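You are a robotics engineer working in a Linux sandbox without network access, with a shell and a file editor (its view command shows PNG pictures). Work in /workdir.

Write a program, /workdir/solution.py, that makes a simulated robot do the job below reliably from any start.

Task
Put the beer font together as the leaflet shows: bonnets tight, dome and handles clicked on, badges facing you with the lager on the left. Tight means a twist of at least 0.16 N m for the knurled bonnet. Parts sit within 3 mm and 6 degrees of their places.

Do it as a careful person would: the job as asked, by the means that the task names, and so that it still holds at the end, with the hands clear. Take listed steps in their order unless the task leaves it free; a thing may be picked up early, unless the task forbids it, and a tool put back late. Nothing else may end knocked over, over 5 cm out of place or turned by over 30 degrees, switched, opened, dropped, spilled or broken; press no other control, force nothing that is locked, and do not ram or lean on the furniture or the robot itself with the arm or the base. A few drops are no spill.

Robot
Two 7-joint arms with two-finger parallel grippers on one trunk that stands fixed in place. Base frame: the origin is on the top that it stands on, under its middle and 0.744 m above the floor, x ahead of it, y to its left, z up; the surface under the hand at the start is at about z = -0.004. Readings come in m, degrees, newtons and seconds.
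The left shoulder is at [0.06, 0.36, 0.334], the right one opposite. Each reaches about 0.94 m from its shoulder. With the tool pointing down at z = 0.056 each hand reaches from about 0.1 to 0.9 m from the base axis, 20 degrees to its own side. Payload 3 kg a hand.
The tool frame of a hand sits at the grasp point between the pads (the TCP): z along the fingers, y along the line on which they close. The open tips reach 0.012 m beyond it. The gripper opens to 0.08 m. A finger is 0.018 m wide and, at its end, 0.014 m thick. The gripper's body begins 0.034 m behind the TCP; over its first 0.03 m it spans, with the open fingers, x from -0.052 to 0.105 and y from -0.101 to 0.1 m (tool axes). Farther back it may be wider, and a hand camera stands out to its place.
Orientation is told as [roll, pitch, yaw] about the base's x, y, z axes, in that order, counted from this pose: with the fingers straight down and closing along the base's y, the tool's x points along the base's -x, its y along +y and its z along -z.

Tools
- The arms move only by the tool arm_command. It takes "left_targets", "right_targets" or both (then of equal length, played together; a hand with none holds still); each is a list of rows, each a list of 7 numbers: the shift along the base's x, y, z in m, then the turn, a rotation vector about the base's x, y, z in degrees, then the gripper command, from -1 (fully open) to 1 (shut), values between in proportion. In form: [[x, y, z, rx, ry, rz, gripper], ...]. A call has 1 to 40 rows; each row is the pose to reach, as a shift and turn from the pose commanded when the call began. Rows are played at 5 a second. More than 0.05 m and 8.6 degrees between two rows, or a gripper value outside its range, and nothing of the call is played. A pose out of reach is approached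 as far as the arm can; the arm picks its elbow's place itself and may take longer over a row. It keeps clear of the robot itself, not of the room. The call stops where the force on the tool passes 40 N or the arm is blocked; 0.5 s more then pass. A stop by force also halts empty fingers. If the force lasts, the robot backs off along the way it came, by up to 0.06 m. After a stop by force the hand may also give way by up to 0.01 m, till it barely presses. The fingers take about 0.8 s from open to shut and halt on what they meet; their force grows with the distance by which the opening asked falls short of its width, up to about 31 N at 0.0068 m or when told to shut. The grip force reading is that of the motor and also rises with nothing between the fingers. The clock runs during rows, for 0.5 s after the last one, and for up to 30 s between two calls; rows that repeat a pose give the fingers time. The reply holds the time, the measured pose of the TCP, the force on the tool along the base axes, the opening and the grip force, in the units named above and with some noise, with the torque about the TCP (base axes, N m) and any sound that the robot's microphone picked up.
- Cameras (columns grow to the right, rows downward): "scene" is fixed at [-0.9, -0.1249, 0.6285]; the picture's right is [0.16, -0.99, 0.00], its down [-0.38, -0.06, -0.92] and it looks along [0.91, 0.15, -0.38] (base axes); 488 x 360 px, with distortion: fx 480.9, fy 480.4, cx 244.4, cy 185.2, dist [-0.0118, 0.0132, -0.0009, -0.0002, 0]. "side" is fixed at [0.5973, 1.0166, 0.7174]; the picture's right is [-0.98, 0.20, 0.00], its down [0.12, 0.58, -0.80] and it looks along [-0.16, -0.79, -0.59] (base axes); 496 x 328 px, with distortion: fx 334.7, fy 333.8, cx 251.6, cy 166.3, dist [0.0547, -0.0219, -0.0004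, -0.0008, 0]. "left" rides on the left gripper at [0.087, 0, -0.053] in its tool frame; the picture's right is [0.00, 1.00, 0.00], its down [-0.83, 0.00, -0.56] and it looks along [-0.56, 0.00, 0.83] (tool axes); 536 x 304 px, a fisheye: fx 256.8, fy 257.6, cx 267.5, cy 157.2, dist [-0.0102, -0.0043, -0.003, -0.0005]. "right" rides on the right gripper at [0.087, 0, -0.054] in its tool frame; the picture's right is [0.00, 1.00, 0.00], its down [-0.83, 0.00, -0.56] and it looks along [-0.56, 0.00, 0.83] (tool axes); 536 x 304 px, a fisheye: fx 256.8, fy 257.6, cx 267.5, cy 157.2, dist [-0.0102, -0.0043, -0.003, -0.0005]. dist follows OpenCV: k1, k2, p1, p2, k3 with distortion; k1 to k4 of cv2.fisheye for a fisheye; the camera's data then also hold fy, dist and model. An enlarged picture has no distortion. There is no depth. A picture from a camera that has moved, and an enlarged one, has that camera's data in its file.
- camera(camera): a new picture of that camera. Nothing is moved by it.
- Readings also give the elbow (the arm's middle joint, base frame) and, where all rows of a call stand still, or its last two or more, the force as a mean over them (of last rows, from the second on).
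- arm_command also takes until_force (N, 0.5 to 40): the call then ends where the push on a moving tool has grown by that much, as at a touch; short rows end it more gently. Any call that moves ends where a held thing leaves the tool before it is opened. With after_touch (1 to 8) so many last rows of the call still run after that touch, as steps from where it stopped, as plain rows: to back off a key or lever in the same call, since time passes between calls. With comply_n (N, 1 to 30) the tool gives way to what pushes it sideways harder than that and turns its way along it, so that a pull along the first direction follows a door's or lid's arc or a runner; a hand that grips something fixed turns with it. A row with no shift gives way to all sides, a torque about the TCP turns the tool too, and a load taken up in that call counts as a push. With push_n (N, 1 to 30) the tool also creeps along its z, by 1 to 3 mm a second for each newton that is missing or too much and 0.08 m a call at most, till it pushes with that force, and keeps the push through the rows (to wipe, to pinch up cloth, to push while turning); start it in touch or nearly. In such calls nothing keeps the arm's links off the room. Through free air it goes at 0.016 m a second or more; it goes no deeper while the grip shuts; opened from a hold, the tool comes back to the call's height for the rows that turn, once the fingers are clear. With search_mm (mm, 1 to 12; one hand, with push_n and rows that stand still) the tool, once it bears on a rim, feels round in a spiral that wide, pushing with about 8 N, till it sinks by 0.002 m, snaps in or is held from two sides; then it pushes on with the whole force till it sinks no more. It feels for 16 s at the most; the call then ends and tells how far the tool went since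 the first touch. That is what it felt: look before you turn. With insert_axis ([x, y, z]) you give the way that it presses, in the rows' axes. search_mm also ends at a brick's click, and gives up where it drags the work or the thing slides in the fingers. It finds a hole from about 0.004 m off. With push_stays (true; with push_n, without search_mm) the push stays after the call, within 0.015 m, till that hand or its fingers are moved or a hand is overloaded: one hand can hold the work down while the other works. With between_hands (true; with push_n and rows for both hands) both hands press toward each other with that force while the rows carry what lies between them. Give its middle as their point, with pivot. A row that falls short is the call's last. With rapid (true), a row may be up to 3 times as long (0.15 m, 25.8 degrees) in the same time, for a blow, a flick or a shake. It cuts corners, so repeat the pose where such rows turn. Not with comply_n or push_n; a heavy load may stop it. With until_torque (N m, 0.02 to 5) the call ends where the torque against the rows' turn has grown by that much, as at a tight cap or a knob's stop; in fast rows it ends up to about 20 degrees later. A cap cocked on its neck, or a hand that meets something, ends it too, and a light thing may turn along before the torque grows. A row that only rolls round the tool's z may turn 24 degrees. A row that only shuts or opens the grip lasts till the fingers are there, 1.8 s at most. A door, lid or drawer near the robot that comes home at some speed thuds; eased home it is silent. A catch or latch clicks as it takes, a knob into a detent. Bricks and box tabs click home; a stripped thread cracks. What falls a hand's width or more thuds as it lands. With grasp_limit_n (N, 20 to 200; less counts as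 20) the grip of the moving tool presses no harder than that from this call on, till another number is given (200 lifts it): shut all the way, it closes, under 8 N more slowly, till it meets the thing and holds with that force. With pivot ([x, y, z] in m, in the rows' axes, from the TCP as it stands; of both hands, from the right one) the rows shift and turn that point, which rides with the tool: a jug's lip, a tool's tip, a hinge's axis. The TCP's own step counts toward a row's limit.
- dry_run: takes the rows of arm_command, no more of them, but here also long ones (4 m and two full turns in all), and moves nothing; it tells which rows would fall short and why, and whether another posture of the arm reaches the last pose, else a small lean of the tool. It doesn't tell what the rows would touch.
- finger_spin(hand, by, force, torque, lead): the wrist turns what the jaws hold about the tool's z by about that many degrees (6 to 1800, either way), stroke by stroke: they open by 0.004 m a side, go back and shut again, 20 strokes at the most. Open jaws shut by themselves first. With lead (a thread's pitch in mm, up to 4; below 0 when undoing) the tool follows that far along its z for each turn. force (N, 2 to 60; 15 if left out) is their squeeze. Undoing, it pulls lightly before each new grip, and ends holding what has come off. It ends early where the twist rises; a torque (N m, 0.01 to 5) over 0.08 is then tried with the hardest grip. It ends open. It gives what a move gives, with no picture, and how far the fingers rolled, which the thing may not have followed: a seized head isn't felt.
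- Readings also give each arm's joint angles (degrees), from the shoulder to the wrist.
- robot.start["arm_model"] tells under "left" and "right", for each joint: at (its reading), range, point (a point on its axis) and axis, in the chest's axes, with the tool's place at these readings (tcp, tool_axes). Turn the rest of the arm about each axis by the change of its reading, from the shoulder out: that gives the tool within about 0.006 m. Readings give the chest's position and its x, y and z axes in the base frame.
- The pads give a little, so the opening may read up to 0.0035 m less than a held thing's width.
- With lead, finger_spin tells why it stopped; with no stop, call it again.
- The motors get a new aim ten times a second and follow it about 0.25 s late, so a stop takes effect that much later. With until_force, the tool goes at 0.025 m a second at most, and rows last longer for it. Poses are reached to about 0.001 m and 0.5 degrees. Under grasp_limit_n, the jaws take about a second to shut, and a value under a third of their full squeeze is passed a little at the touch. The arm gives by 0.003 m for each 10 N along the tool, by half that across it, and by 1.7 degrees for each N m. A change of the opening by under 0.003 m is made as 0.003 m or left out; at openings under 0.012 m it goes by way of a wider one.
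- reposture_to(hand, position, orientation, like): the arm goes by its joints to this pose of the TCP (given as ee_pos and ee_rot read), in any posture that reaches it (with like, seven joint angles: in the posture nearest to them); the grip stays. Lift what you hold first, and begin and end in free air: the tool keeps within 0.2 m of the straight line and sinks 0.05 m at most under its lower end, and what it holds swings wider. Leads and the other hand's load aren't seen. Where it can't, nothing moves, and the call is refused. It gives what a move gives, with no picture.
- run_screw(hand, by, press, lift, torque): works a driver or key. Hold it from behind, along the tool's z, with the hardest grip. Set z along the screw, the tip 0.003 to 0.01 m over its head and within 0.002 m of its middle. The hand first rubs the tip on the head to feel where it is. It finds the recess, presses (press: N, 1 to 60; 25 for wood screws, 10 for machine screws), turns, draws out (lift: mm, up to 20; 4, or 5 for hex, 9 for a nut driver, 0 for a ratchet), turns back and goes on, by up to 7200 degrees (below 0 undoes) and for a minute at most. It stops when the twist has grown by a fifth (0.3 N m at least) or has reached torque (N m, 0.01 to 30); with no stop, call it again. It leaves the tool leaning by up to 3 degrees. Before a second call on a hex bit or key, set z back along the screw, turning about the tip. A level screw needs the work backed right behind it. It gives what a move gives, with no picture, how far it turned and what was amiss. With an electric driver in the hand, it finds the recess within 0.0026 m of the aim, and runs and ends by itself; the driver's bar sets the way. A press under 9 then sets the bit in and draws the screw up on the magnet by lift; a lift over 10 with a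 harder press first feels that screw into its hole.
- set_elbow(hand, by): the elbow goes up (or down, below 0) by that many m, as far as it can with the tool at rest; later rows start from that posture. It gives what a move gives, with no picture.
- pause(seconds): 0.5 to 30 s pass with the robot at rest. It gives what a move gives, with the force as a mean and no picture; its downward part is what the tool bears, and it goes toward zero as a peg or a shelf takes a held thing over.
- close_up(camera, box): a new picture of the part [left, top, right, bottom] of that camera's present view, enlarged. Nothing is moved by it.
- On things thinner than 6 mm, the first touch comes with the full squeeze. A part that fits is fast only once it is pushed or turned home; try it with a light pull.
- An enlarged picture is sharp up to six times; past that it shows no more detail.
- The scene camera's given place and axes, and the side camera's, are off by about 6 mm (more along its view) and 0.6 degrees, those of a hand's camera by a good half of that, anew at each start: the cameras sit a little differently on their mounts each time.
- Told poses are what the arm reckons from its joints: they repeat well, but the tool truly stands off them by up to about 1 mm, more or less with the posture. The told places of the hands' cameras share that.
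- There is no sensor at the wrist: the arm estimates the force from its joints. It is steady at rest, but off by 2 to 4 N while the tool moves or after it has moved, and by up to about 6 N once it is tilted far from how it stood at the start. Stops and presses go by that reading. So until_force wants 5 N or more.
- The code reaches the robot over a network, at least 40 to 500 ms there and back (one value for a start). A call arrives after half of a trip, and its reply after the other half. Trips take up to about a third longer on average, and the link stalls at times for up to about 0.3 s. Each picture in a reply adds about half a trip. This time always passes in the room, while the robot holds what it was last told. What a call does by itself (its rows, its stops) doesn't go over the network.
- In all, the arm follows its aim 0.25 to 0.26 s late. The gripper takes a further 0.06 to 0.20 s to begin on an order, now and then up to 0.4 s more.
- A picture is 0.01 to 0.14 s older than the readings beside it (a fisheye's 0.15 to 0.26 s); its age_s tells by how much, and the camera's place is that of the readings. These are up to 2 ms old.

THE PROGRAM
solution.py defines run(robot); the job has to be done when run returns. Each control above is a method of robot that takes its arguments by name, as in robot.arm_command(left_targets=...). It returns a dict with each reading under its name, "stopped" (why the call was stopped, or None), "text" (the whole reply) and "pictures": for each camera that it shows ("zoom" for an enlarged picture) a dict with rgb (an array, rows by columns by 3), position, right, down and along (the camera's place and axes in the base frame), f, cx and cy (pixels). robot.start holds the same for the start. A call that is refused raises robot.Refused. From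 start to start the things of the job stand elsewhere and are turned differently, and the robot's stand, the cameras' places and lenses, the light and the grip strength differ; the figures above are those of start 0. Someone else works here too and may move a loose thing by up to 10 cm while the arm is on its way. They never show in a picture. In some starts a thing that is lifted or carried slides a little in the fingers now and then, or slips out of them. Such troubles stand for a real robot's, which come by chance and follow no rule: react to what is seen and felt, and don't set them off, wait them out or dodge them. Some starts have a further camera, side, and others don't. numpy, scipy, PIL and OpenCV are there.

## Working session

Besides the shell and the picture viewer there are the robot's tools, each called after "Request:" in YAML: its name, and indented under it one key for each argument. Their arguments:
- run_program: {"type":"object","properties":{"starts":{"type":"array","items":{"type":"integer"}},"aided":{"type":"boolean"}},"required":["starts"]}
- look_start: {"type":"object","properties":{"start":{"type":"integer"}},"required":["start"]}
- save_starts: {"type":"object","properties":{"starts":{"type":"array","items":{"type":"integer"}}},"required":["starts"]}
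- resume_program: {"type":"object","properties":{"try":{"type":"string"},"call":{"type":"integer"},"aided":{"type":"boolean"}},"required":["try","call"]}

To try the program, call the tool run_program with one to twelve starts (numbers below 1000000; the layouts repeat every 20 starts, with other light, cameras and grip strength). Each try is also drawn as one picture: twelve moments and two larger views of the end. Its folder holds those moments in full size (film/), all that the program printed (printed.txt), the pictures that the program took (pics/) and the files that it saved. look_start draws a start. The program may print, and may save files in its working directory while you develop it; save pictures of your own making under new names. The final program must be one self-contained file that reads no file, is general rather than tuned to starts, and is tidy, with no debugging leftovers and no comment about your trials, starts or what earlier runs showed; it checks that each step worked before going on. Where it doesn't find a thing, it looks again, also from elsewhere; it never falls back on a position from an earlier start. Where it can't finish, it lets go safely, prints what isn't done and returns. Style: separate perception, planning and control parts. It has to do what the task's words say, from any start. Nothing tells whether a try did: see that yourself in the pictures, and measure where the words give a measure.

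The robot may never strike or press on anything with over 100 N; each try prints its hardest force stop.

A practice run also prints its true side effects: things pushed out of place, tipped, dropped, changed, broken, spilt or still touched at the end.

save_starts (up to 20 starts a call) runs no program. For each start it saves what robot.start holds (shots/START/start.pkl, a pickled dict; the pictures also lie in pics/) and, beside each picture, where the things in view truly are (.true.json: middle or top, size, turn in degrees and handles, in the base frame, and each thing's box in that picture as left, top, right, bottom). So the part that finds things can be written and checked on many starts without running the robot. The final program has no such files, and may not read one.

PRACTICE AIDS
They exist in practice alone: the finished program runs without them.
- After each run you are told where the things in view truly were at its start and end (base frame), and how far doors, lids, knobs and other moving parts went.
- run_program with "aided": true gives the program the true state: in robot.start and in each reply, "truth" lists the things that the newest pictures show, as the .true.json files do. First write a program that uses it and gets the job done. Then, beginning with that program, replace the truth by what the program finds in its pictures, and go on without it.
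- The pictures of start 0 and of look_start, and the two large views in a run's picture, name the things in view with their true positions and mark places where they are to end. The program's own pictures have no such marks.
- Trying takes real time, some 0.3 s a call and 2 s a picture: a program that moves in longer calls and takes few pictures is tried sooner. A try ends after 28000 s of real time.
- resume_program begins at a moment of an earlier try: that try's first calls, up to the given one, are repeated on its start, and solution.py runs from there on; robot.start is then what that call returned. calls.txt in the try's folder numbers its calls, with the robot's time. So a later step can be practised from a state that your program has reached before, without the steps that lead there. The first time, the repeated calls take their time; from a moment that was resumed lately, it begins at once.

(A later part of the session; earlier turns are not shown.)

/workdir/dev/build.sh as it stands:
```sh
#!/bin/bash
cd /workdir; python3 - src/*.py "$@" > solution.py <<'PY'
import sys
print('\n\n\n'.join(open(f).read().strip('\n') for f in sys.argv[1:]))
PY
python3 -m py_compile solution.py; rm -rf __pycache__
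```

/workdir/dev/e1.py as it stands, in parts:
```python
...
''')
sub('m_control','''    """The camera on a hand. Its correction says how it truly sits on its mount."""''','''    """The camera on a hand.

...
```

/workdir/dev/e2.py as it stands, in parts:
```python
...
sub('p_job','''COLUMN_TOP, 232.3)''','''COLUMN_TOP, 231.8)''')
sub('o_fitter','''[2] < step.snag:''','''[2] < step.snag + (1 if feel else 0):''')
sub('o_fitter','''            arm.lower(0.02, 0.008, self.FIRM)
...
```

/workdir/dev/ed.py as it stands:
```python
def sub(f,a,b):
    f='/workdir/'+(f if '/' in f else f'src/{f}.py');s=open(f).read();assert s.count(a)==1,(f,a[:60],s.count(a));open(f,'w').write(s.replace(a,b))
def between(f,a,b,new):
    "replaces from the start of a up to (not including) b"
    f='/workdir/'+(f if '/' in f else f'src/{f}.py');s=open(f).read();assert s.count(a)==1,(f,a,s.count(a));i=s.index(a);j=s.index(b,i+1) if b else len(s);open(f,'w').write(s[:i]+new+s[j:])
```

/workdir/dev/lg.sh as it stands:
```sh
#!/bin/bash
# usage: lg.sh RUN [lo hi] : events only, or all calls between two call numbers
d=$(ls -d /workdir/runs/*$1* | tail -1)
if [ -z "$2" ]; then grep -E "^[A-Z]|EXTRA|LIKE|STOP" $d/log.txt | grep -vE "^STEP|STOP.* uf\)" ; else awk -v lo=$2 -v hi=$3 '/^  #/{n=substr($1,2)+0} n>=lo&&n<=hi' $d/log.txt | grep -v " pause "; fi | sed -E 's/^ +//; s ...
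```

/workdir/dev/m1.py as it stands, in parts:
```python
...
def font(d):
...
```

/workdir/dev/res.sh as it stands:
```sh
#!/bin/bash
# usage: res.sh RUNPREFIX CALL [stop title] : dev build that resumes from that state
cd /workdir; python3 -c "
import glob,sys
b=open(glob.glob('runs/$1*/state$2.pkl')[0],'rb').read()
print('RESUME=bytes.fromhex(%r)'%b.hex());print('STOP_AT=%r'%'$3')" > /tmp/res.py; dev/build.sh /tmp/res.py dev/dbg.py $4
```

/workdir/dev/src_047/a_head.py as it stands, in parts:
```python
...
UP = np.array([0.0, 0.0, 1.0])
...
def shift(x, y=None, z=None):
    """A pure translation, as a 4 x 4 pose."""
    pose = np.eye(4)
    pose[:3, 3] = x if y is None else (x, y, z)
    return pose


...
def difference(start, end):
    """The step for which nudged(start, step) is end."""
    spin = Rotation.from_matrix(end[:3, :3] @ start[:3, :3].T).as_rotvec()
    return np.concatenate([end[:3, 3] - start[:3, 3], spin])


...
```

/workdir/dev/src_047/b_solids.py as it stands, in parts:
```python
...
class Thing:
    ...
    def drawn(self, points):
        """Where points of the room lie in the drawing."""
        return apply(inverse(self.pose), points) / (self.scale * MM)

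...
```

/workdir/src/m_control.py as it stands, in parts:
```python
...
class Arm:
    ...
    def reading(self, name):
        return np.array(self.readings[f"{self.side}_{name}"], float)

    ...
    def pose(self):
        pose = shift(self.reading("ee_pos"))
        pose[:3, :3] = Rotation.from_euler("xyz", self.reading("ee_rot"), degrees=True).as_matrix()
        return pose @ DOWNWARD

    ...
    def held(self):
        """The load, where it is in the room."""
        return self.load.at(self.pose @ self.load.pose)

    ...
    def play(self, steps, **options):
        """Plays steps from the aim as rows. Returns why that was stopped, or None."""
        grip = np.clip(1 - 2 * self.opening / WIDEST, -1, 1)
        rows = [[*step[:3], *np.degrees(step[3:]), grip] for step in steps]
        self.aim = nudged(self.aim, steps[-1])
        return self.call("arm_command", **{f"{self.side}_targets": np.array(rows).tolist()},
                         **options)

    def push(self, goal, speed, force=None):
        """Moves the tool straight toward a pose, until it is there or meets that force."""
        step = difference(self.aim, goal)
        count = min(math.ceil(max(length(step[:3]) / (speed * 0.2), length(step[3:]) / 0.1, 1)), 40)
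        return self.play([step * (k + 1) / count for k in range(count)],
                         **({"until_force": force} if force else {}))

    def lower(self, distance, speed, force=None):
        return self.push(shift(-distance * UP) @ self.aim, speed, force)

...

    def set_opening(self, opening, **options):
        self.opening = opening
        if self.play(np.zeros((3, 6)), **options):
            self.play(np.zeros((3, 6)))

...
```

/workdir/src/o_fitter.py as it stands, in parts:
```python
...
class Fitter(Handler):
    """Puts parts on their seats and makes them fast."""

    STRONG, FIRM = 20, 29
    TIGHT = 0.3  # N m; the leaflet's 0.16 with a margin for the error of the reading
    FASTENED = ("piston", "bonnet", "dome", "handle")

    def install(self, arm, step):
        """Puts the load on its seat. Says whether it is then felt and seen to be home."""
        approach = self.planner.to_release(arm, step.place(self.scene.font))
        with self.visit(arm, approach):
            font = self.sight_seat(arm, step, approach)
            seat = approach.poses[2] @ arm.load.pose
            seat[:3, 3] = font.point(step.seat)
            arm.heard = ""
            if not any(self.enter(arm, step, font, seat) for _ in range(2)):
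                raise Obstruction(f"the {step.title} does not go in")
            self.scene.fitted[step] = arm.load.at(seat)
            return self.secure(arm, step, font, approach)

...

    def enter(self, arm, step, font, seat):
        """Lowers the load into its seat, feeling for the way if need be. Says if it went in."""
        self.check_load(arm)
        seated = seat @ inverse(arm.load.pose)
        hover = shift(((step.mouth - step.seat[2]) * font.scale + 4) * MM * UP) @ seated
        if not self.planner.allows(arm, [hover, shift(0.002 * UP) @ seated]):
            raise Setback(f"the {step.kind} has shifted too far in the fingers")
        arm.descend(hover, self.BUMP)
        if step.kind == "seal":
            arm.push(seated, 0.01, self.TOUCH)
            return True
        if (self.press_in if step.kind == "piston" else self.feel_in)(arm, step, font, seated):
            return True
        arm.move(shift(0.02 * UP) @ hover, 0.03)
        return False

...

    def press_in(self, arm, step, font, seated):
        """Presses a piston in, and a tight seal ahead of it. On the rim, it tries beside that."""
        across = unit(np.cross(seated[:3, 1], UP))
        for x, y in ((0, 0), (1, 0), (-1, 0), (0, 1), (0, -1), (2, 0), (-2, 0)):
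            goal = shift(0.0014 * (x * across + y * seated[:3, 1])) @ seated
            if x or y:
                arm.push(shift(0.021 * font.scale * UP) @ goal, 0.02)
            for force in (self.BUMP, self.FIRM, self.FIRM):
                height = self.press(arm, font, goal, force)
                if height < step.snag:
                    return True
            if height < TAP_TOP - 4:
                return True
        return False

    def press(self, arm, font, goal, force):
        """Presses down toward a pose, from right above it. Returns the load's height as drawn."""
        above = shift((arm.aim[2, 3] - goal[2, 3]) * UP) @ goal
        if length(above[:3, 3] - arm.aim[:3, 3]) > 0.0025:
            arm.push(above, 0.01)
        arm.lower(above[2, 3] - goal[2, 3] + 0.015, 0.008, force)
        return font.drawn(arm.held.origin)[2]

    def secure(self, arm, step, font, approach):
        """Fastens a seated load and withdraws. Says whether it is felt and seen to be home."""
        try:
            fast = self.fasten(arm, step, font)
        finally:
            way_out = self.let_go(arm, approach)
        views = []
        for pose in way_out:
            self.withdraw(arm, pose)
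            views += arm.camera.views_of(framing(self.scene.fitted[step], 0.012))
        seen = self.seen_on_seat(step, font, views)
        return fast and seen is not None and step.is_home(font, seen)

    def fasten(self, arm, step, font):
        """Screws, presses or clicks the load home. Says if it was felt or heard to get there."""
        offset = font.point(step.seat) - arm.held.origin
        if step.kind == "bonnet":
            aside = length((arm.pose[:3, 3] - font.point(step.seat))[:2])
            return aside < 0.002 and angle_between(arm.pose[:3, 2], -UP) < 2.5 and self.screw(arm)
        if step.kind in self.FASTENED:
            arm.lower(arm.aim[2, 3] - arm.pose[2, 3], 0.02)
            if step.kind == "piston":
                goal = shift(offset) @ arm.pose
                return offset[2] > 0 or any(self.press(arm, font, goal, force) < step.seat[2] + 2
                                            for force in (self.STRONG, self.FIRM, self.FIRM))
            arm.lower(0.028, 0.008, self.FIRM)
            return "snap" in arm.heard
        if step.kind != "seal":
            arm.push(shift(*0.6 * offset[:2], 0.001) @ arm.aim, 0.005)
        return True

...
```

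Request:
run_program:
  starts: [111,112,113,114,115,116,117,118,119,120]

```text
start 111: the program ran to its end; ended at 1583 s after 911 calls; force stops 0; side effects: ft piston0 on the floor; picture: runs/050_start111/film.png
truly, at the start (base frame, m): steel drip tray middle [0.322, 0.383, 0.006], turned 15.0 degrees; black drip grid middle [0.122, 0.023, 0.004], turned -89.0 degrees; red seat seal middle [0.238, 0.218, -0.002], turned -157.0 degrees; white piston middle [0.237, -0.044, 0.018], turned -176.0 degrees; yellow lager badge middle [0.345, -0.121, 0.032], turned -96.0 degrees; red seat seal middle [0.553, 0.021, -0.002], turned 151.0 degrees; white piston middle [0.228, -0.218, 0.018], turned 27.0 degrees; green cider badge middle [0.336, -0.218, 0.032], turned -96.0 degrees; knurled bonnet middle [0.463, 0.284, 0.001], turned 175.0 degrees; black tap handle middle [0.483, -0.161, 0.005], turned 54.0 degrees; knurled bonnet middle [0.461, 0.42, 0.001], turned 83.0 degrees; black tap handle middle [0.453, -0.206, 0.005], turned 146.0 degrees; copper dome cap middle [0.371, 0.535, 0.008], turned 153.0 degrees; font leaflet middle [0.623, 0.357, 0.12], turned -98.0 degrees; pillar candle middle [0.939, -0.159, 0.156], turned 84.0 degrees; pillar candle middle [0.952, -0.03, 0.168], turned 84.0 degrees
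truly, at the end (base frame, m): steel drip tray middle [0.318, 0.103, 0.012], turned -96.0 degrees; black drip grid middle [0.319, 0.104, 0.026], turned 84.0 degrees; red seat seal middle [0.353, 0.162, 0.181], turned -158.0 degrees; white piston middle [0.212, -0.037, -0.739], turned 176.0 degrees; yellow lager badge middle [0.345, -0.121, 0.032], turned -96.0 degrees; red seat seal middle [0.341, 0.041, 0.195], turned 40.0 degrees; white piston middle [0.353, 0.162, 0.21], turned 179.0 degrees; green cider badge middle [0.336, -0.218, 0.032], turned -96.0 degrees; knurled bonnet middle [0.464, 0.284, 0.001], turned 175.0 degrees; black tap handle middle [0.483, -0.161, 0.005], turned 54.0 degrees; knurled bonnet middle [0.353, 0.162, 0.2], turned -112.0 degrees; black tap handle middle [0.453, -0.206, 0.005], turned 146.0 degrees; copper dome cap middle [0.371, 0.535, 0.008], turned 153.0 degrees
drip tray: done
drip grid: done
left seal: done
left piston: the left piston is not in its place
left piston: done
left bonnet: the bonnet is not where it was
left bonnet: done
right seal: done
right piston: the piston lies otherwise than it seemed
right piston: the right piston is not in its place
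Stopped: no piston is to be found.
Not done: right piston, right bonnet, dome, lager badge, cider badge, left handle, right handle

start 112: the simulator could not run this start; take another

start 113: the program ran to its end; ended at 1277 s after 667 calls; force stops 0; side effects: none; picture: runs/050_start113/film.png
truly, at the start (base frame, m): steel drip tray middle [0.218, 0.549, 0.002], turned 53.0 degrees; black drip grid middle [0.161, -0.026, 0.0], turned 116.0 degrees; red seat seal middle [0.153, 0.163, -0.005], turned 39.0 degrees; white piston middle [0.263, -0.112, 0.015], turned 108.0 degrees; yellow lager badge middle [0.349, -0.046, 0.029], turned -84.0 degrees; red seat seal middle [0.224, 0.339, -0.005], turned -134.0 degrees; white piston middle [0.519, -0.157, 0.015], turned -158.0 degrees; green cider badge middle [0.36, -0.144, 0.029], turned -84.0 degrees; knurled bonnet middle [0.462, 0.22, -0.002], turned 35.0 degrees; black tap handle middle [0.42, 0.061, 0.002], turned 99.0 degrees; knurled bonnet middle [0.289, 0.364, -0.002], turned 151.0 degrees; black tap handle middle [0.515, -0.072, 0.002], turned -162.0 degrees; copper dome cap middle [0.379, 0.46, 0.004], turned -65.0 degrees; font leaflet middle [0.551, 0.513, 0.116], turned -84.0 degrees
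truly, at the end (base frame, m): steel drip tray middle [0.275, 0.169, 0.008], turned -84.0 degrees; black drip grid middle [0.275, 0.168, 0.023], turned -84.0 degrees; red seat seal middle [0.297, 0.231, 0.178], turned 58.0 degrees; white piston middle [0.31, 0.11, 0.207], turned 94.0 degrees; yellow lager badge middle [0.37, 0.239, 0.227], turned -84.0 degrees; red seat seal middle [0.311, 0.11, 0.178], turned -62.0 degrees; white piston middle [0.297, 0.232, 0.207], turned -108.0 degrees; green cider badge middle [0.384, 0.118, 0.227], turned -83.0 degrees; knurled bonnet middle [0.311, 0.11, 0.197], turned 108.0 degrees; black tap handle middle [0.31, 0.11, 0.25], turned 65.0 degrees; knurled bonnet middle [0.297, 0.232, 0.197], turned 141.0 degrees; black tap handle middle [0.297, 0.232, 0.25], turned -37.0 degrees; copper dome cap middle [0.378, 0.179, 0.228], turned -112.0 degrees
drip tray: done
drip grid: done
left seal: done
left piston: done
left bonnet: done
right seal: done
right piston: done
right bonnet: done
dome: done
lager badge: done
cider badge: done
left handle: done
right handle: done
The font is put together.

start 114: the simulator could not run this start; take another

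start 115: the program ran to its end; ended at 1117 s after 605 calls; force stops 0; side effects: none; picture: runs/050_start115/film.png
truly, at the start (base frame, m): steel drip tray middle [0.159, 0.022, 0.004], turned -116.0 degrees; black drip grid middle [0.203, -0.218, 0.002], turned 83.0 degrees; red seat seal middle [0.144, -0.11, -0.003], turned -164.0 degrees; white piston middle [0.373, -0.153, 0.016], turned 80.0 degrees; yellow lager badge middle [0.375, -0.246, 0.03], turned -86.0 degrees; white piston middle [0.595, -0.221, 0.016], turned -1.0 degrees; green cider badge middle [0.381, -0.34, 0.03], turned -86.0 degrees; knurled bonnet middle [0.582, 0.069, 0.0], turned 1.0 degrees; black tap handle middle [0.531, -0.13, 0.004], turned -39.0 degrees; knurled bonnet middle [0.323, 0.27, 0.0], turned 59.0 degrees; black tap handle middle [0.545, -0.272, 0.004], turned -23.0 degrees; copper dome cap middle [0.229, 0.263, 0.006], turned 5.0 degrees; font leaflet middle [0.599, 0.317, 0.117], turned -89.0 degrees; pillar candle middle [0.958, -0.057, 0.169], turned 94.0 degrees
truly, at the end (base frame, m): steel drip tray middle [0.312, -0.027, 0.01], turned 94.0 degrees; black drip grid middle [0.313, -0.028, 0.024], turned -87.0 degrees; white piston middle [0.344, -0.083, 0.2], turned 145.0 degrees; yellow lager badge middle [0.407, 0.037, 0.218], turned -87.0 degrees; white piston middle [0.336, 0.034, 0.2], turned -80.0 degrees; green cider badge middle [0.415, -0.078, 0.218], turned -87.0 degrees; knurled bonnet middle [0.344, -0.083, 0.19], turned -154.0 degrees; black tap handle middle [0.344, -0.083, 0.24], turned -178.0 degrees; knurled bonnet middle [0.337, 0.033, 0.19], turned 159.0 degrees; black tap handle middle [0.336, 0.034, 0.24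], turned 102.0 degrees; copper dome cap middle [0.411, -0.02, 0.219], turned 39.0 degrees
drip tray: done
drip grid: the grid is not where it was
drip grid: done
left seal: done
left piston: done
left bonnet: done
right seal: done
right piston: done
right bonnet: done
dome: done
lager badge: done
cider badge: done
left handle: done
right handle: done
The font is put together.

start 116: the program ran to its end; ended at 1246 s after 612 calls; force stops 1, the hardest at 40 N; side effects: none; picture: runs/050_start116/film.png
truly, at the start (base frame, m): steel drip tray middle [0.119, 0.134, 0.01], turned 31.0 degrees; black drip grid middle [0.238, -0.21, 0.008], turned -58.0 degrees; red seat seal middle [0.364, 0.333, 0.003], turned 42.0 degrees; white piston middle [0.238, -0.045, 0.022], turned 48.0 degrees; yellow lager badge middle [0.352, -0.131, 0.035], turned -95.0 degrees; red seat seal middle [0.342, 0.382, 0.003], turned 92.0 degrees; white piston middle [0.471, -0.302, 0.022], turned -94.0 degrees; green cider badge middle [0.344, -0.225, 0.035], turned -95.0 degrees; knurled bonnet middle [0.47, 0.282, 0.006], turned -33.0 degrees; black tap handle middle [0.5, -0.061, 0.01], turned -76.0 degrees; knurled bonnet middle [0.499, 0.362, 0.006], turned 82.0 degrees; black tap handle middle [0.495, -0.165, 0.01], turned 30.0 degrees; copper dome cap middle [0.33, 0.479, 0.012], turned -115.0 degrees; font leaflet middle [0.673, 0.416, 0.131], turned -95.0 degrees; pillar candle middle [0.933, -0.29, 0.155], turned 85.0 degrees; pillar candle middle [0.945, -0.161, 0.165], turned 85.0 degrees
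truly, at the end (base frame, m): steel drip tray middle [0.322, 0.096, 0.016], turned -95.0 degrees; black drip grid middle [0.323, 0.096, 0.03], turned 85.0 degrees; red seat seal middle [0.346, 0.035, 0.178], turned -68.0 degrees; white piston middle [0.345, 0.035, 0.205], turned -18.0 degrees; yellow lager badge middle [0.426, 0.145, 0.224], turned -95.0 degrees; red seat seal middle [0.356, 0.151, 0.178], turned -60.0 degrees; white piston middle [0.356, 0.151, 0.205], turned 130.0 degrees; green cider badge middle [0.415, 0.029, 0.224], turned -95.0 degrees; knurled bonnet middle [0.346, 0.035, 0.196], turned 83.0 degrees; black tap handle middle [0.345, 0.035, 0.246], turned -119.0 degrees; knurled bonnet middle [0.356, 0.151, 0.196], turned 1.0 degrees; black tap handle middle [0.356, 0.151, 0.246], turned -173.0 degrees; copper dome cap middle [0.421, 0.087, 0.225], turned -170.0 degrees
drip tray: done
drip grid: done
left seal: the seal is not where it was
left seal: done
left piston: done
left bonnet: stopped in row 4 (left hand): the held thing left the tool; the commanded pose is now the measured one
left bonnet: done
right seal: done
right piston: done
right bonnet: done
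dome: done
lager badge: done
cider badge: done
left handle: done
right handle: done
The font is put together.

start 117: the program ran to its end; ended at 1480 s after 721 calls; force stops 0; side effects: none; picture: runs/050_start117/film.png
truly, at the start (base frame, m): steel drip tray middle [0.169, 0.171, 0.01], turned -55.0 degrees; black drip grid middle [0.221, -0.377, 0.008], turned -106.0 degrees; red seat seal middle [0.435, 0.118, 0.002], turned 134.0 degrees; white piston middle [0.462, -0.247, 0.024], turned -109.0 degrees; yellow lager badge middle [0.334, -0.332, 0.039], turned -86.0 degrees; red seat seal middle [0.113, -0.086, 0.002], turned -172.0 degrees; white piston middle [0.354, -0.527, 0.024], turned 153.0 degrees; green cider badge middle [0.341, -0.44, 0.039], turned -86.0 degrees; knurled bonnet middle [0.339, 0.052, 0.005], turned -98.0 degrees; black tap handle middle [0.367, -0.281, 0.02], turned -6.0 degrees; knurled bonnet middle [0.366, 0.137, 0.005], turned 10.0 degrees; black tap handle middle [0.462, -0.345, 0.015], turned 43.0 degrees; copper dome cap middle [0.331, 0.271, 0.012], turned -46.0 degrees
truly, at the end (base frame, m): steel drip tray middle [0.27, -0.12, 0.016], turned 94.0 degrees; black drip grid middle [0.27, -0.12, 0.032], turned 94.0 degrees; red seat seal middle [0.297, -0.05, 0.203], turned 94.0 degrees; white piston middle [0.306, -0.185, 0.235], turned -23.0 degrees; yellow lager badge middle [0.378, -0.047, 0.256], turned -86.0 degrees; red seat seal middle [0.306, -0.185, 0.203], turned -138.0 degrees; white piston middle [0.297, -0.051, 0.235], turned -96.0 degrees; green cider badge middle [0.386, -0.179, 0.256], turned -86.0 degrees; knurled bonnet middle [0.306, -0.185, 0.224], turned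 -100.0 degrees; black tap handle middle [0.306, -0.185, 0.281], turned -85.0 degrees; knurled bonnet middle [0.297, -0.051, 0.224], turned 74.0 degrees; black tap handle middle [0.297, -0.051, 0.281], turned 108.0 degrees; copper dome cap middle [0.382, -0.113, 0.257], turned 58.0 degrees
drip tray: done
drip grid: the grid is not where it was
drip grid: done
left seal: done
left piston: done
left bonnet: done
right seal: done
right piston: done
right bonnet: done
dome: done
lager badge: done
cider badge: done
left handle: done
right handle: done
The font is put together.

start 118: the program ran to its end; ended at 1271 s after 596 calls; force stops 0; side effects: none; picture: runs/050_start118/film.png
truly, at the start (base frame, m): steel drip tray middle [0.111, 0.162, 0.003], turned -42.0 degrees; black drip grid middle [0.216, -0.279, 0.001], turned 37.0 degrees; red seat seal middle [0.388, 0.126, -0.005], turned 13.0 degrees; white piston middle [0.407, -0.228, 0.026], turned -7.0 degrees; yellow lager badge middle [0.367, -0.236, 0.029], turned -89.0 degrees; red seat seal middle [0.415, 0.359, -0.005], turned 127.0 degrees; white piston middle [0.339, -0.12, 0.022], turned 71.0 degrees; green cider badge middle [0.369, -0.335, 0.029], turned -89.0 degrees; knurled bonnet middle [0.395, 0.287, -0.002], turned 24.0 degrees; black tap handle middle [0.535, -0.193, 0.002], turned 22.0 degrees; knurled bonnet middle [0.405, 0.198, -0.002], turned -46.0 degrees; black tap handle middle [0.536, -0.285, 0.002], turned 170.0 degrees; copper dome cap middle [0.304, 0.36, 0.005], turned -171.0 degrees; font leaflet middle [0.632, 0.321, 0.118], turned -89.0 degrees
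truly, at the end (base frame, m): steel drip tray middle [0.313, -0.016, 0.009], turned 91.0 degrees; black drip grid middle [0.312, -0.017, 0.024], turned 91.0 degrees; red seat seal middle [0.344, -0.077, 0.18], turned 116.0 degrees; white piston middle [0.341, 0.046, 0.21], turned -99.0 degrees; yellow lager badge middle [0.415, 0.048, 0.229], turned -89.0 degrees; red seat seal middle [0.34, 0.046, 0.18], turned -136.0 degrees; white piston middle [0.343, -0.077, 0.209], turned 157.0 degrees; green cider badge middle [0.418, -0.075, 0.229], turned -89.0 degrees; knurled bonnet middle [0.344, -0.077, 0.199], turned -127.0 degrees; black tap handle middle [0.343, -0.077, 0.252], turned -156.0 degrees; knurled bonnet middle [0.341, 0.046, 0.199], turned 65.0 degrees; black tap handle middle [0.341, 0.046, 0.252], turned 139.0 degrees; copper dome cap middle [0.417, -0.014, 0.23], turned -30.0 degrees
drip tray: done
drip grid: done
left seal: done
left piston: done
left bonnet: done
right seal: done
right piston: done
right bonnet: done
dome: done
lager badge: done
cider badge: done
left handle: done
right handle: done
The font is put together.

start 119: the program ran to its end; ended at 1067 s after 561 calls; force stops 0; side effects: none; picture: runs/050_start119/film.png
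truly, at the start (base frame, m): steel drip tray middle [0.299, 0.411, 0.003], turned 179.0 degrees; black drip grid middle [0.157, -0.124, 0.001], turned -23.0 degrees; red seat seal middle [0.487, -0.097, -0.005], turned -14.0 degrees; white piston middle [0.434, -0.309, 0.027], turned 143.0 degrees; yellow lager badge middle [0.35, -0.151, 0.031], turned -95.0 degrees; red seat seal middle [0.516, 0.023, -0.005], turned 36.0 degrees; white piston middle [0.519, -0.041, 0.017], turned -84.0 degrees; green cider badge middle [0.341, -0.254, 0.031], turned -95.0 degrees; knurled bonnet middle [0.283, 0.221, -0.001], turned -10.0 degrees; black tap handle middle [0.477, -0.162, 0.008], turned 67.0 degrees; knurled bonnet middle [0.446, 0.268, -0.001], turned -16.0 degrees; black tap handle middle [0.504, -0.291, 0.003], turned 137.0 degrees; copper dome cap middle [0.358, 0.292, 0.005], turned 118.0 degrees; font leaflet middle [0.654, 0.387, 0.118], turned -98.0 degrees
truly, at the end (base frame, m): steel drip tray middle [0.317, 0.07, 0.009], turned 85.0 degrees; black drip grid middle [0.317, 0.071, 0.025], turned 85.0 degrees; red seat seal middle [0.354, 0.132, 0.187], turned -137.0 degrees; white piston middle [0.354, 0.132, 0.218], turned 126.0 degrees; yellow lager badge middle [0.431, 0.126, 0.238], turned -95.0 degrees; red seat seal middle [0.344, 0.004, 0.187], turned -106.0 degrees; white piston middle [0.344, 0.005, 0.217], turned 135.0 degrees; green cider badge middle [0.42, -0.002, 0.238], turned -95.0 degrees; knurled bonnet middle [0.354, 0.132, 0.207], turned 127.0 degrees; black tap handle middle [0.344, 0.005, 0.262], turned 141.0 degrees; knurled bonnet middle [0.343, 0.005, 0.207], turned 53.0 degrees; black tap handle middle [0.354, 0.132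, 0.262], turned 138.0 degrees; copper dome cap middle [0.426, 0.062, 0.239], turned 103.0 degrees
drip tray: done
drip grid: done
left seal: done
left piston: done
left bonnet: done
right seal: done
right piston: done
right bonnet: done
dome: done
lager badge: done
cider badge: done
left handle: done
right handle: done
The font is put together.

start 120: the simulator could not run this start; take another
```

```bash
cd /workdir; sed -n 1,32p src/a_head.py; for s in 111 112 113 114 115 116 117 118 119 120; do echo $s $(stat -c %y runs/050_start$s/solution.py | cut -c12-19) $(stat -c %y runs/050_start$s/log.txt | cut -c12-19) $(grep -m9 '^SEEK' runs/050_start$s/log.txt | awk '{print $NF}'); done; sed -n '/    def get_bearings/,/^$/p' src/n_scout.py; sed -n '/^def match/,/^def grade/p' src/e_fit.py
```

```text
"""Assembles the beer font in the order of its leaflet.

The file has five parts: geometry, shapes, perception, planning and control, then the job.
Lengths are in metres and angles in degrees, but for the shapes, which are drawn in millimetres.
"""
import contextlib
import copy
import functools
import itertools
import math
from typing import NamedTuple

import cv2
import numpy as np
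from scipy.linalg import block_diag
from scipy.sparse.csgraph import dijkstra
from scipy.spatial.distance import cdist
from scipy.spatial.transform import Rotation

MM = 0.001
UP = np.array([0.0, 0.0, 1.0])
DOWNWARD = np.diag([-1.0, 1, -1, 1])
CHANCE = np.random.default_rng(0)


# ======================================================================================
# Geometry
# ======================================================================================

def shift(x, y=None, z=None):
    """A pure translation, as a 4 x 4 pose."""
    pose = np.eye(4)
111 23:19:10 00:02:01 82s 606s 14s 25s 15s 6s 17s 35s 64s
112 23:19:11 23:22:33 82s
113 23:19:11 23:57:40 66s 587s 18s 36s 12s 5s 20s 34s 50s
114 23:19:49 23:33:30 586s 54s 27s 23s
115 23:19:07 23:52:25 67s 561s 25s 39s 15s 8s 23s 35s 58s
116 23:19:47 23:56:35 588s 54s 16s 75s 15s 7s 21s 43s 51s
117 23:19:28 00:01:40 67s 582s 23s 18s 9s 9s 22s 42s 75s
118 23:19:27 23:55:35 590s 87s 19s 31s 18s 11s 18s 55s 51s
119 23:19:29 23:53:15 577s 67s 22s 28s 17s 16s 17s 42s 54s
120 23:19:28 23:32:34 569s 57s 18s
    def get_bearings(self):
        """Finds the font and what stands around it, and calibrates the cameras on the way."""
        rig, pad_views = self.rig, []
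        for arm in sorted(rig.arms, key=lambda arm: -arm.pose[1, 3] * SIDES[arm.side]):
            rig.park(arm)
            views = arm.camera.views_of_pads()
            centre_camera(arm.camera, views)
            pad_views += views
        views = self.survey()
        for view in views:
            view.cover(rig.scene.things())
        font = find_font(views)
        font = calibrate(font, [view for view in views if view.shows(*font.ball())], pad_views,
                         (10, 8, 6, 4, 2.5, 1.5, 1.5))
        self.planner.scene = Scene(font, views)
        for arm in rig.nearest_first():
            balance(arm.camera, views, rig.scene.greys())
            views += self.look_at(arm, font.point(lattice((-115, -5), (-55, 55), [0])), 0.085,
                                  font.pose[:3, :3] @ (-0.35, 0.6 * SIDES[arm.side], 1))
        rig.scene.mask(views)
        return views

def match(thing, views, offsets, tolerance, others=(), samples=400):
    """From 0 to 1, how well the views show the thing's edges, for each offset from its place."""
    middle, radius = thing.ball()
    sums, most = np.zeros((2, len(offsets))), 1
    for view in views:
        rows = np.flatnonzero(view.contains(view.project(middle + offsets),
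                                            -0.4 * radius / view.pixel_size(middle)))
        if not len(rows):
            continue
        points, along = thing.outline(view.eye, max(1.3 * tolerance, radius / 16),
                                      [*others, *view.hand])
        if len(points):
            some = np.linspace(0, len(points) - 1, min(samples, len(points))).astype(int)
            for part in np.array_split(rows, len(rows) // 4000 + 1):
                sums[:, part] += view.agreement(points[some], along[some], offsets[part], tolerance)
            most = max(most, len(some))
    return sums[0] / (sums[1] + 0.2 * most)


def grade(thing, views, tolerance, others=()):
```

```bash
cd /workdir; for n in $(grep -B3 'FASTEN.*piston False' runs/050_start111/log.txt | grep -B1 FASTEN | grep -o '#[0-9]*' | tr -d '#'); do W=120 dev/lg.sh 050_start111 $((n-16)) $((n+9)) | grep -v "repos\|^LOAD" | sed 's/ STOP row.*/ S/'; echo; done | head -52
```

```text
#207 r 4x[0.2,-0.4,-39.8] uf=12 [353.5,159.8,284.2] F [1.6,0.7,3.0] w 10.8 32.0  
FIT18 font_near font [0.11 -1.02 -1.04] [-0.02 -0.02 -0.02] s1.000 g0.15>0.41 
FIT19 check_load piston [0.11 -0.02 -0.23] [-0.04 -0.09 -0.] s1.005 g0.42>0.40 m0.34
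#211 r 2x[-0.8,0.5,-21.1] uf=12 [352.7,160.1,264.0] F [-0.1,0.6,2.2] w 10.8 32.0  
#212 r 1x[-0.3,0.4,-4.5] uf=12 [351.8,160.4,259.4] F [0.3,-0.5,1.1] w 10.8 32.1  
#213 r 27x[0.0,0.0,-42.5] uf=12 [352.3,161.1,255.1] F [-1.0,-1.4,0.6] w 10.8 32.6  S
#214 r 24x[0.0,0.0,-38.1] uf=29 [355.6,164.6,241.9] F [-0.7,0.2,1.7] w 10.8 32.6  S
#215 r 3x[-3.2,-4.1,0.0] [352.7,161.0,244.8] F [2.3,2.6,4.4] w 10.8 32.0  
#216 r 16x[0.0,0.0,-24.9] uf=29 [355.5,163.8,243.5] F [0.3,2.5,3.1] w 11.0 31.7  S
ENTER left piston True [2.88 4.55 11.76] 
#217 r 1x[0.0,0.0,0.0] [355.3,163.8,243.5] F [0.0,2.3,2.1] w 11.0 32.7  
#218 r 3x[-3.5,-4.2,0.0] [352.2,160.2,244.3] F [1.6,2.7,4.2] w 11.0 31.9  
#219 r 17x[0.0,0.0,-26.5] uf=20 [352.0,160.1,244.3] F [0.3,0.3,5.1] w 11.0 32.0  S
#220 r 18x[0.0,0.0,-27.3] uf=29 [353.9,162.6,243.6] F [-0.2,0.7,3.8] w 11.0 32.3  S
#221 r 2x[-1.9,-3.0,0.0] [352.5,159.6,244.5] F [0.4,2.3,2.9] w 11.0 32.5  
#222 r 17x[0.0,0.0,-26.6] uf=29 [354.6,163.0,243.4] F [1.5,1.4,2.7] w 11.0 32.3  S
FASTEN left piston False
#223 r 3x[0.0,0.0,0.0] [354.6,163.0,243.4] F [1.2,1.0,1.4] w 26.0 0.0  EXTRA {'heard': 'thud'}
#224 r 4x[0.0,-0.4,35.0] uf=12 [354.5,162.7,278.7] F [0.1,-0.4,-0.7] w 26.0 0.0  
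#227 r 4x[0.0,0.0,40.0] uf=12 [354.4,161.8,318.5] F [0.2,-0.6,0.9] w 26.0 0.1  
FIT20 seen_on_seat piston [9.22 -0.98 3.27] [5.59 -12.02 1.32] s1.000 g-0.07>0.27 m0.27
SEEN left piston None
MEND piston right 0.0 0.09774201145754348
#230 r 3x[0.0,0.0,0.0] [354.4,161.8,318.3] F [0.0,-0.7,0.7] w 26.0 0.0  
```

```bash
cd /workdir; n=$(grep -B1 'ENTER right piston' runs/050_start111/log.txt | grep -o '#[0-9]*' | tr -d '#' | head -1); W=110 dev/lg.sh 050_start111 $((n-8)) $((n+14)) | grep -v "repos\|^LOAD" | sed 's/ STOP row.*/ S/' | head -22; cd runs/050_start111; python3 -c "
import cv2,numpy as np
I=[cv2.imread(f'f{k}.jpg') for k in (18,20)]
cv2.imwrite('/workdir/v/a.png',np.hstack(I))"
```

```text
#437 l 20x[0.0,0.0,-30.5] uf=29 [339.0,31.9,238.7] F [1.7,1.1,0.1] w 10.6 32.1  S
#438 l 2x[0.4,2.1,6.3] [339.3,35.4,245.7] F [1.5,1.3,0.3] w 10.6 32.6  
#439 l 23x[0.0,0.0,-35.6] uf=12 [339.2,34.8,238.8] F [0.6,0.5,0.8] w 10.6 31.5  S
#440 l 19x[0.0,0.0,-29.4] uf=29 [339.2,35.0,237.9] F [0.3,0.7,2.4] w 10.6 31.7  S
#441 l 18x[0.0,0.0,-28.5] uf=29 [339.4,33.9,237.0] F [0.2,1.2,0.4] w 10.6 32.1  S
#442 l 3x[-0.7,-2.6,8.0] [338.4,32.4,245.6] F [2.0,0.8,-1.5] w 10.6 31.9  
#443 l 23x[0.0,0.0,-35.6] uf=12 [338.3,32.1,236.7] F [1.0,1.5,0.7] w 10.6 31.9  S
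#444 l 18x[0.0,0.0,-27.3] uf=29 [338.2,31.7,235.7] F [1.3,1.8,0.1] w 10.6 31.7  S
#445 l 17x[0.0,0.0,-26.3] uf=29 [338.0,31.8,234.2] F [1.5,1.9,-1.0] w 10.6 32.3  S
ENTER right piston True [-1.08 -0.95 9.95] 
#446 l 1x[0.0,0.0,0.0] [338.5,32.4,234.6] F [1.5,1.5,-0.6] w 10.6 32.3  
#447 l 16x[0.0,0.0,-24.4] uf=20 [338.5,31.9,234.0] F [1.2,1.0,0.7] w 10.6 31.6  S
#448 l 16x[0.0,0.0,-24.2] uf=29 [336.8,26.2,216.9] F [-2.0,-13.8,23.1] w 10.6 32.4  
FASTEN right piston True
#449 l 3x[0.0,0.0,0.0] [336.6,26.1,216.6] F [0.2,0.3,1.5] w 26.4 0.1  EXTRA {'heard': 'thud,thud'}
#450 l 5x[-11.1,-38.3,16.0] uf=12 [327.7,-5.5,226.1] F [0.2,2.0,-0.5] w 26.4 0.1  EXTRA {'heard': 'thud'}
#453 l 4x[0.0,0.0,40.0] uf=12 [327.4,-5.5,265.7] F [1.1,1.8,-1.6] w 26.4 0.0  
FIT47 seen_on_seat piston [0.45 0.4 1.01] [0.01 1.16 -0.03] s1.000 g0.04>0.14 m0.14
SEEN right piston None
MEND piston left 0.0 0.16909230833760036
#456 l 3x[0.0,0.0,0.0] [327.4,-5.5,265.6] F [1.1,1.8,-1.6] w 26.4 0.1  
```

View /workdir/v/a.png

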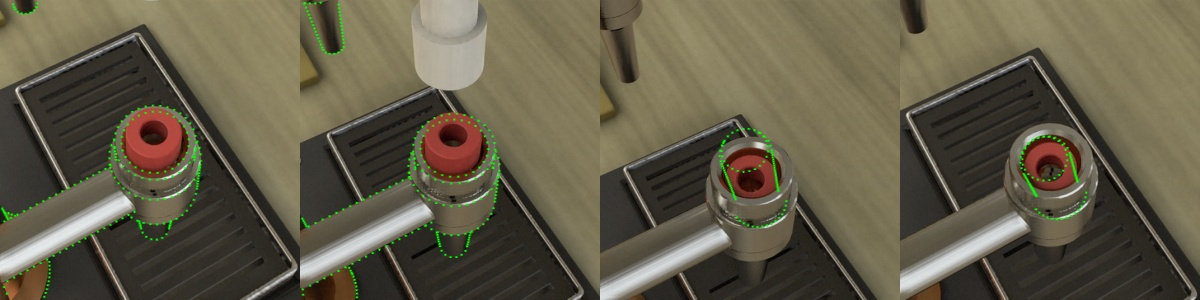

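```bash
cd /workdir/dev; python3 - <<'E'
from ed import *
between('o_fitter','    def press_in(self','    def secure(self','''    def press_in(self, arm, step, font, seated):
        """Lowers a piston lightly. If a tight seal holds it up, it drives that down for a new try.

        Pressing may shift the piston in the fingers, so only a light touch tells that it is in.
        """
        arm.lower(arm.aim[2, 3] - seated[2, 3] + 0.012, 0.011, self.TOUCH)
        if font.drawn(arm.held.origin)[2] < step.snag:
            return True
        arm.press(seated, self.FIRM)
        return False

''')
sub('o_fitter','''            if not any(self.enter(arm, step, font, seat) for _ in range(2)):
''','''            tries = ([self.press_in, self.press_in, self.feel_in, self.press_in, self.feel_in]
                     if step.kind == "piston" else [self.feel_in] * 2)
            if not any(self.enter(arm, step, font, seat, lower_in) for lower_in in tries):
''')
sub('o_fitter','''    def enter(self, arm, step, font, seat):
        """Lowers the load into its seat, feeling for the way if need be. Says if it went in."""''','''    def enter(self, arm, step, font, seat, lower_in):
        """Lowers the load into its seat in the given manner, or else lifts it again. Says which."""''')
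sub('o_fitter','''        if (self.press_in if step.kind == "piston" else self.feel_in)(arm, step, font, seated):''','''        if lower_in(arm, step, font, seated):''')
between('o_fitter','''                goal = shift(offset) @ arm.pose
''','''            arm.lower(0.028''','''                arm.press(shift(offset) @ arm.pose, self.FIRM)
                return font.drawn(arm.held.origin)[2] < step.seat[2] + 2
''')
sub('o_fitter','    STRONG, FIRM = 20, 29\n','    FIRM = 29\n')
sub('m_control','''    def set_opening(self''','''    def press(self, goal, force):
        """Presses down to a pose with up to that force, then eases off.

        The arm gives sideways under a load, so it goes in small steps that make up for that.
        """
        limit = self.reading("force")[2] + force
        for _ in range(40):
            step = difference(self.pose, goal)
            if step[2] > 0.001 or self.reading("force")[2] > limit:
                break
            step[:2] -= np.clip(step[:2], -0.0003, 0.0003)
            if self.play([np.array([*step[:2], -0.0015, *0.5 * step[3:]])]):
                break
        self.push(shift((self.pose[2, 3] - goal[2, 3]) * UP) @ goal, 0.02)

    def set_opening(self''')
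E
cd ..; awk 'length>100{print FILENAME": "FNR}' src/*.py; grep '^STEP' runs/050_start111/log.txt | tr '\n' ' '; n=$(grep 'STEP.*left piston' runs/050_start111/log.txt | sed -E 's/.*@([0-9]+).*/\1/'); dev/res.sh 050_start111 $n 'right bonnet'
```

```text
STEP @66 drip tray STEP @115 drip grid STEP @156 left seal STEP @187 left piston STEP @285 left bonnet STEP @345 right seal STEP @378 right piston 
```

```bash
cd /workdir; ls; wc -l src/*.py; tail -40 solution.py; cat dev/res.sh dev/build.sh
```

```text
dev
pics
runs
shots
solution.py
src
start0
v
    96 src/a_head.py
   217 src/b_solids.py
   197 src/c_parts.py
   191 src/d_view.py
   163 src/e_fit.py
   420 src/f_find.py
   105 src/g_kin.py
   250 src/h_space.py
   555 src/i_plan.py
   275 src/m_control.py
   112 src/n_scout.py
   308 src/o_fitter.py
   153 src/p_job.py
  3042 total
        def reposture(self,q):
            r=r0(self,q);when='high'
            if self.load and r:
                drop(None,self)
                if self.width<.001: raise Setback('left the tool')
            return r
        Arm.reposture=reposture
    i0=Setback.__init__
    def init(self,*a):
        i0(self,*a)
        if not isinstance(self,Refusal): S.log('SETBACK',*a);S.setbacks+=1
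        if S.setbacks>G.get('MAX_SETBACKS',9): raise SystemExit
    Setback.__init__=init
    for c in list(G.values()):
        if isinstance(c,type) and c.__module__==Job.__module__ and c.__name__!='Job':
            c.__module__='__main__';setattr(sys.modules['__main__'],c.__name__,c)
    d0=Job.do
    def do(self,step):
        pickle.dump((self.rig.scene,[(a.camera.correction,a.camera.cast,a.parked,a.opening,a.load) for a in self.rig.arms],step.title,S.start0),open(f'state{S.n}.pkl','wb'))
        S.log(f'STEP @{S.n}',step.title);S.step=step.title
        if step.title in G.get('SKIP',()): return False
        if step.title==G.get('STOP_AT'): raise SystemExit
        return d0(self,step)
    Job.do=do
    if 'RESUME' in G:
        scene,arms,title,S.start=pickle.loads(G['RESUME'])
        def prepare(self):
            self.rig.planner.scene=scene;self.fitter=Fitter(self.rig)
            scene.font.solids=font_shape();scene.stand.solids=stand_shape()
            for t in scene.loose+list(scene.fitted.values()): t.solids=KINDS[t.kind].solids
            for a,x in zip(self.rig.arms,arms): a.camera.correction,a.camera.cast,a.parked,a.opening,a.load=x
            self.steps[:]=self.steps[[s.title for s in self.steps].index(title):];self.rig.arms[0].rest()
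        Job.prepare=prepare
    S.start0={k:v for k,v in S.start.items() if k!='truth'}
    S.start0['pictures']={k:dict(p,rgb=np.zeros((*p['rgb'].shape[:2],0),np.uint8)) for k,p in S.start['pictures'].items()}
_run=run
def run(robot):
    S=Spy(robot);_install(S)
    try: _run(S)
    except SystemExit: pass
#!/bin/bash
# usage: res.sh RUNPREFIX CALL [stop title] : dev build that resumes from that state
cd /workdir; python3 -c "
import glob,sys
b=open(glob.glob('runs/$1*/state$2.pkl')[0],'rb').read()
print('RESUME=bytes.fromhex(%r)'%b.hex());print('STOP_AT=%r'%'$3')" > /tmp/res.py; dev/build.sh /tmp/res.py dev/dbg.py $4
#!/bin/bash
cd /workdir; python3 - src/*.py "$@" > solution.py <<'PY'
import sys
print('\n\n\n'.join(open(f).read().strip('\n') for f in sys.argv[1:]))
PY
python3 -m py_compile solution.py; rm -rf __pycache__
```

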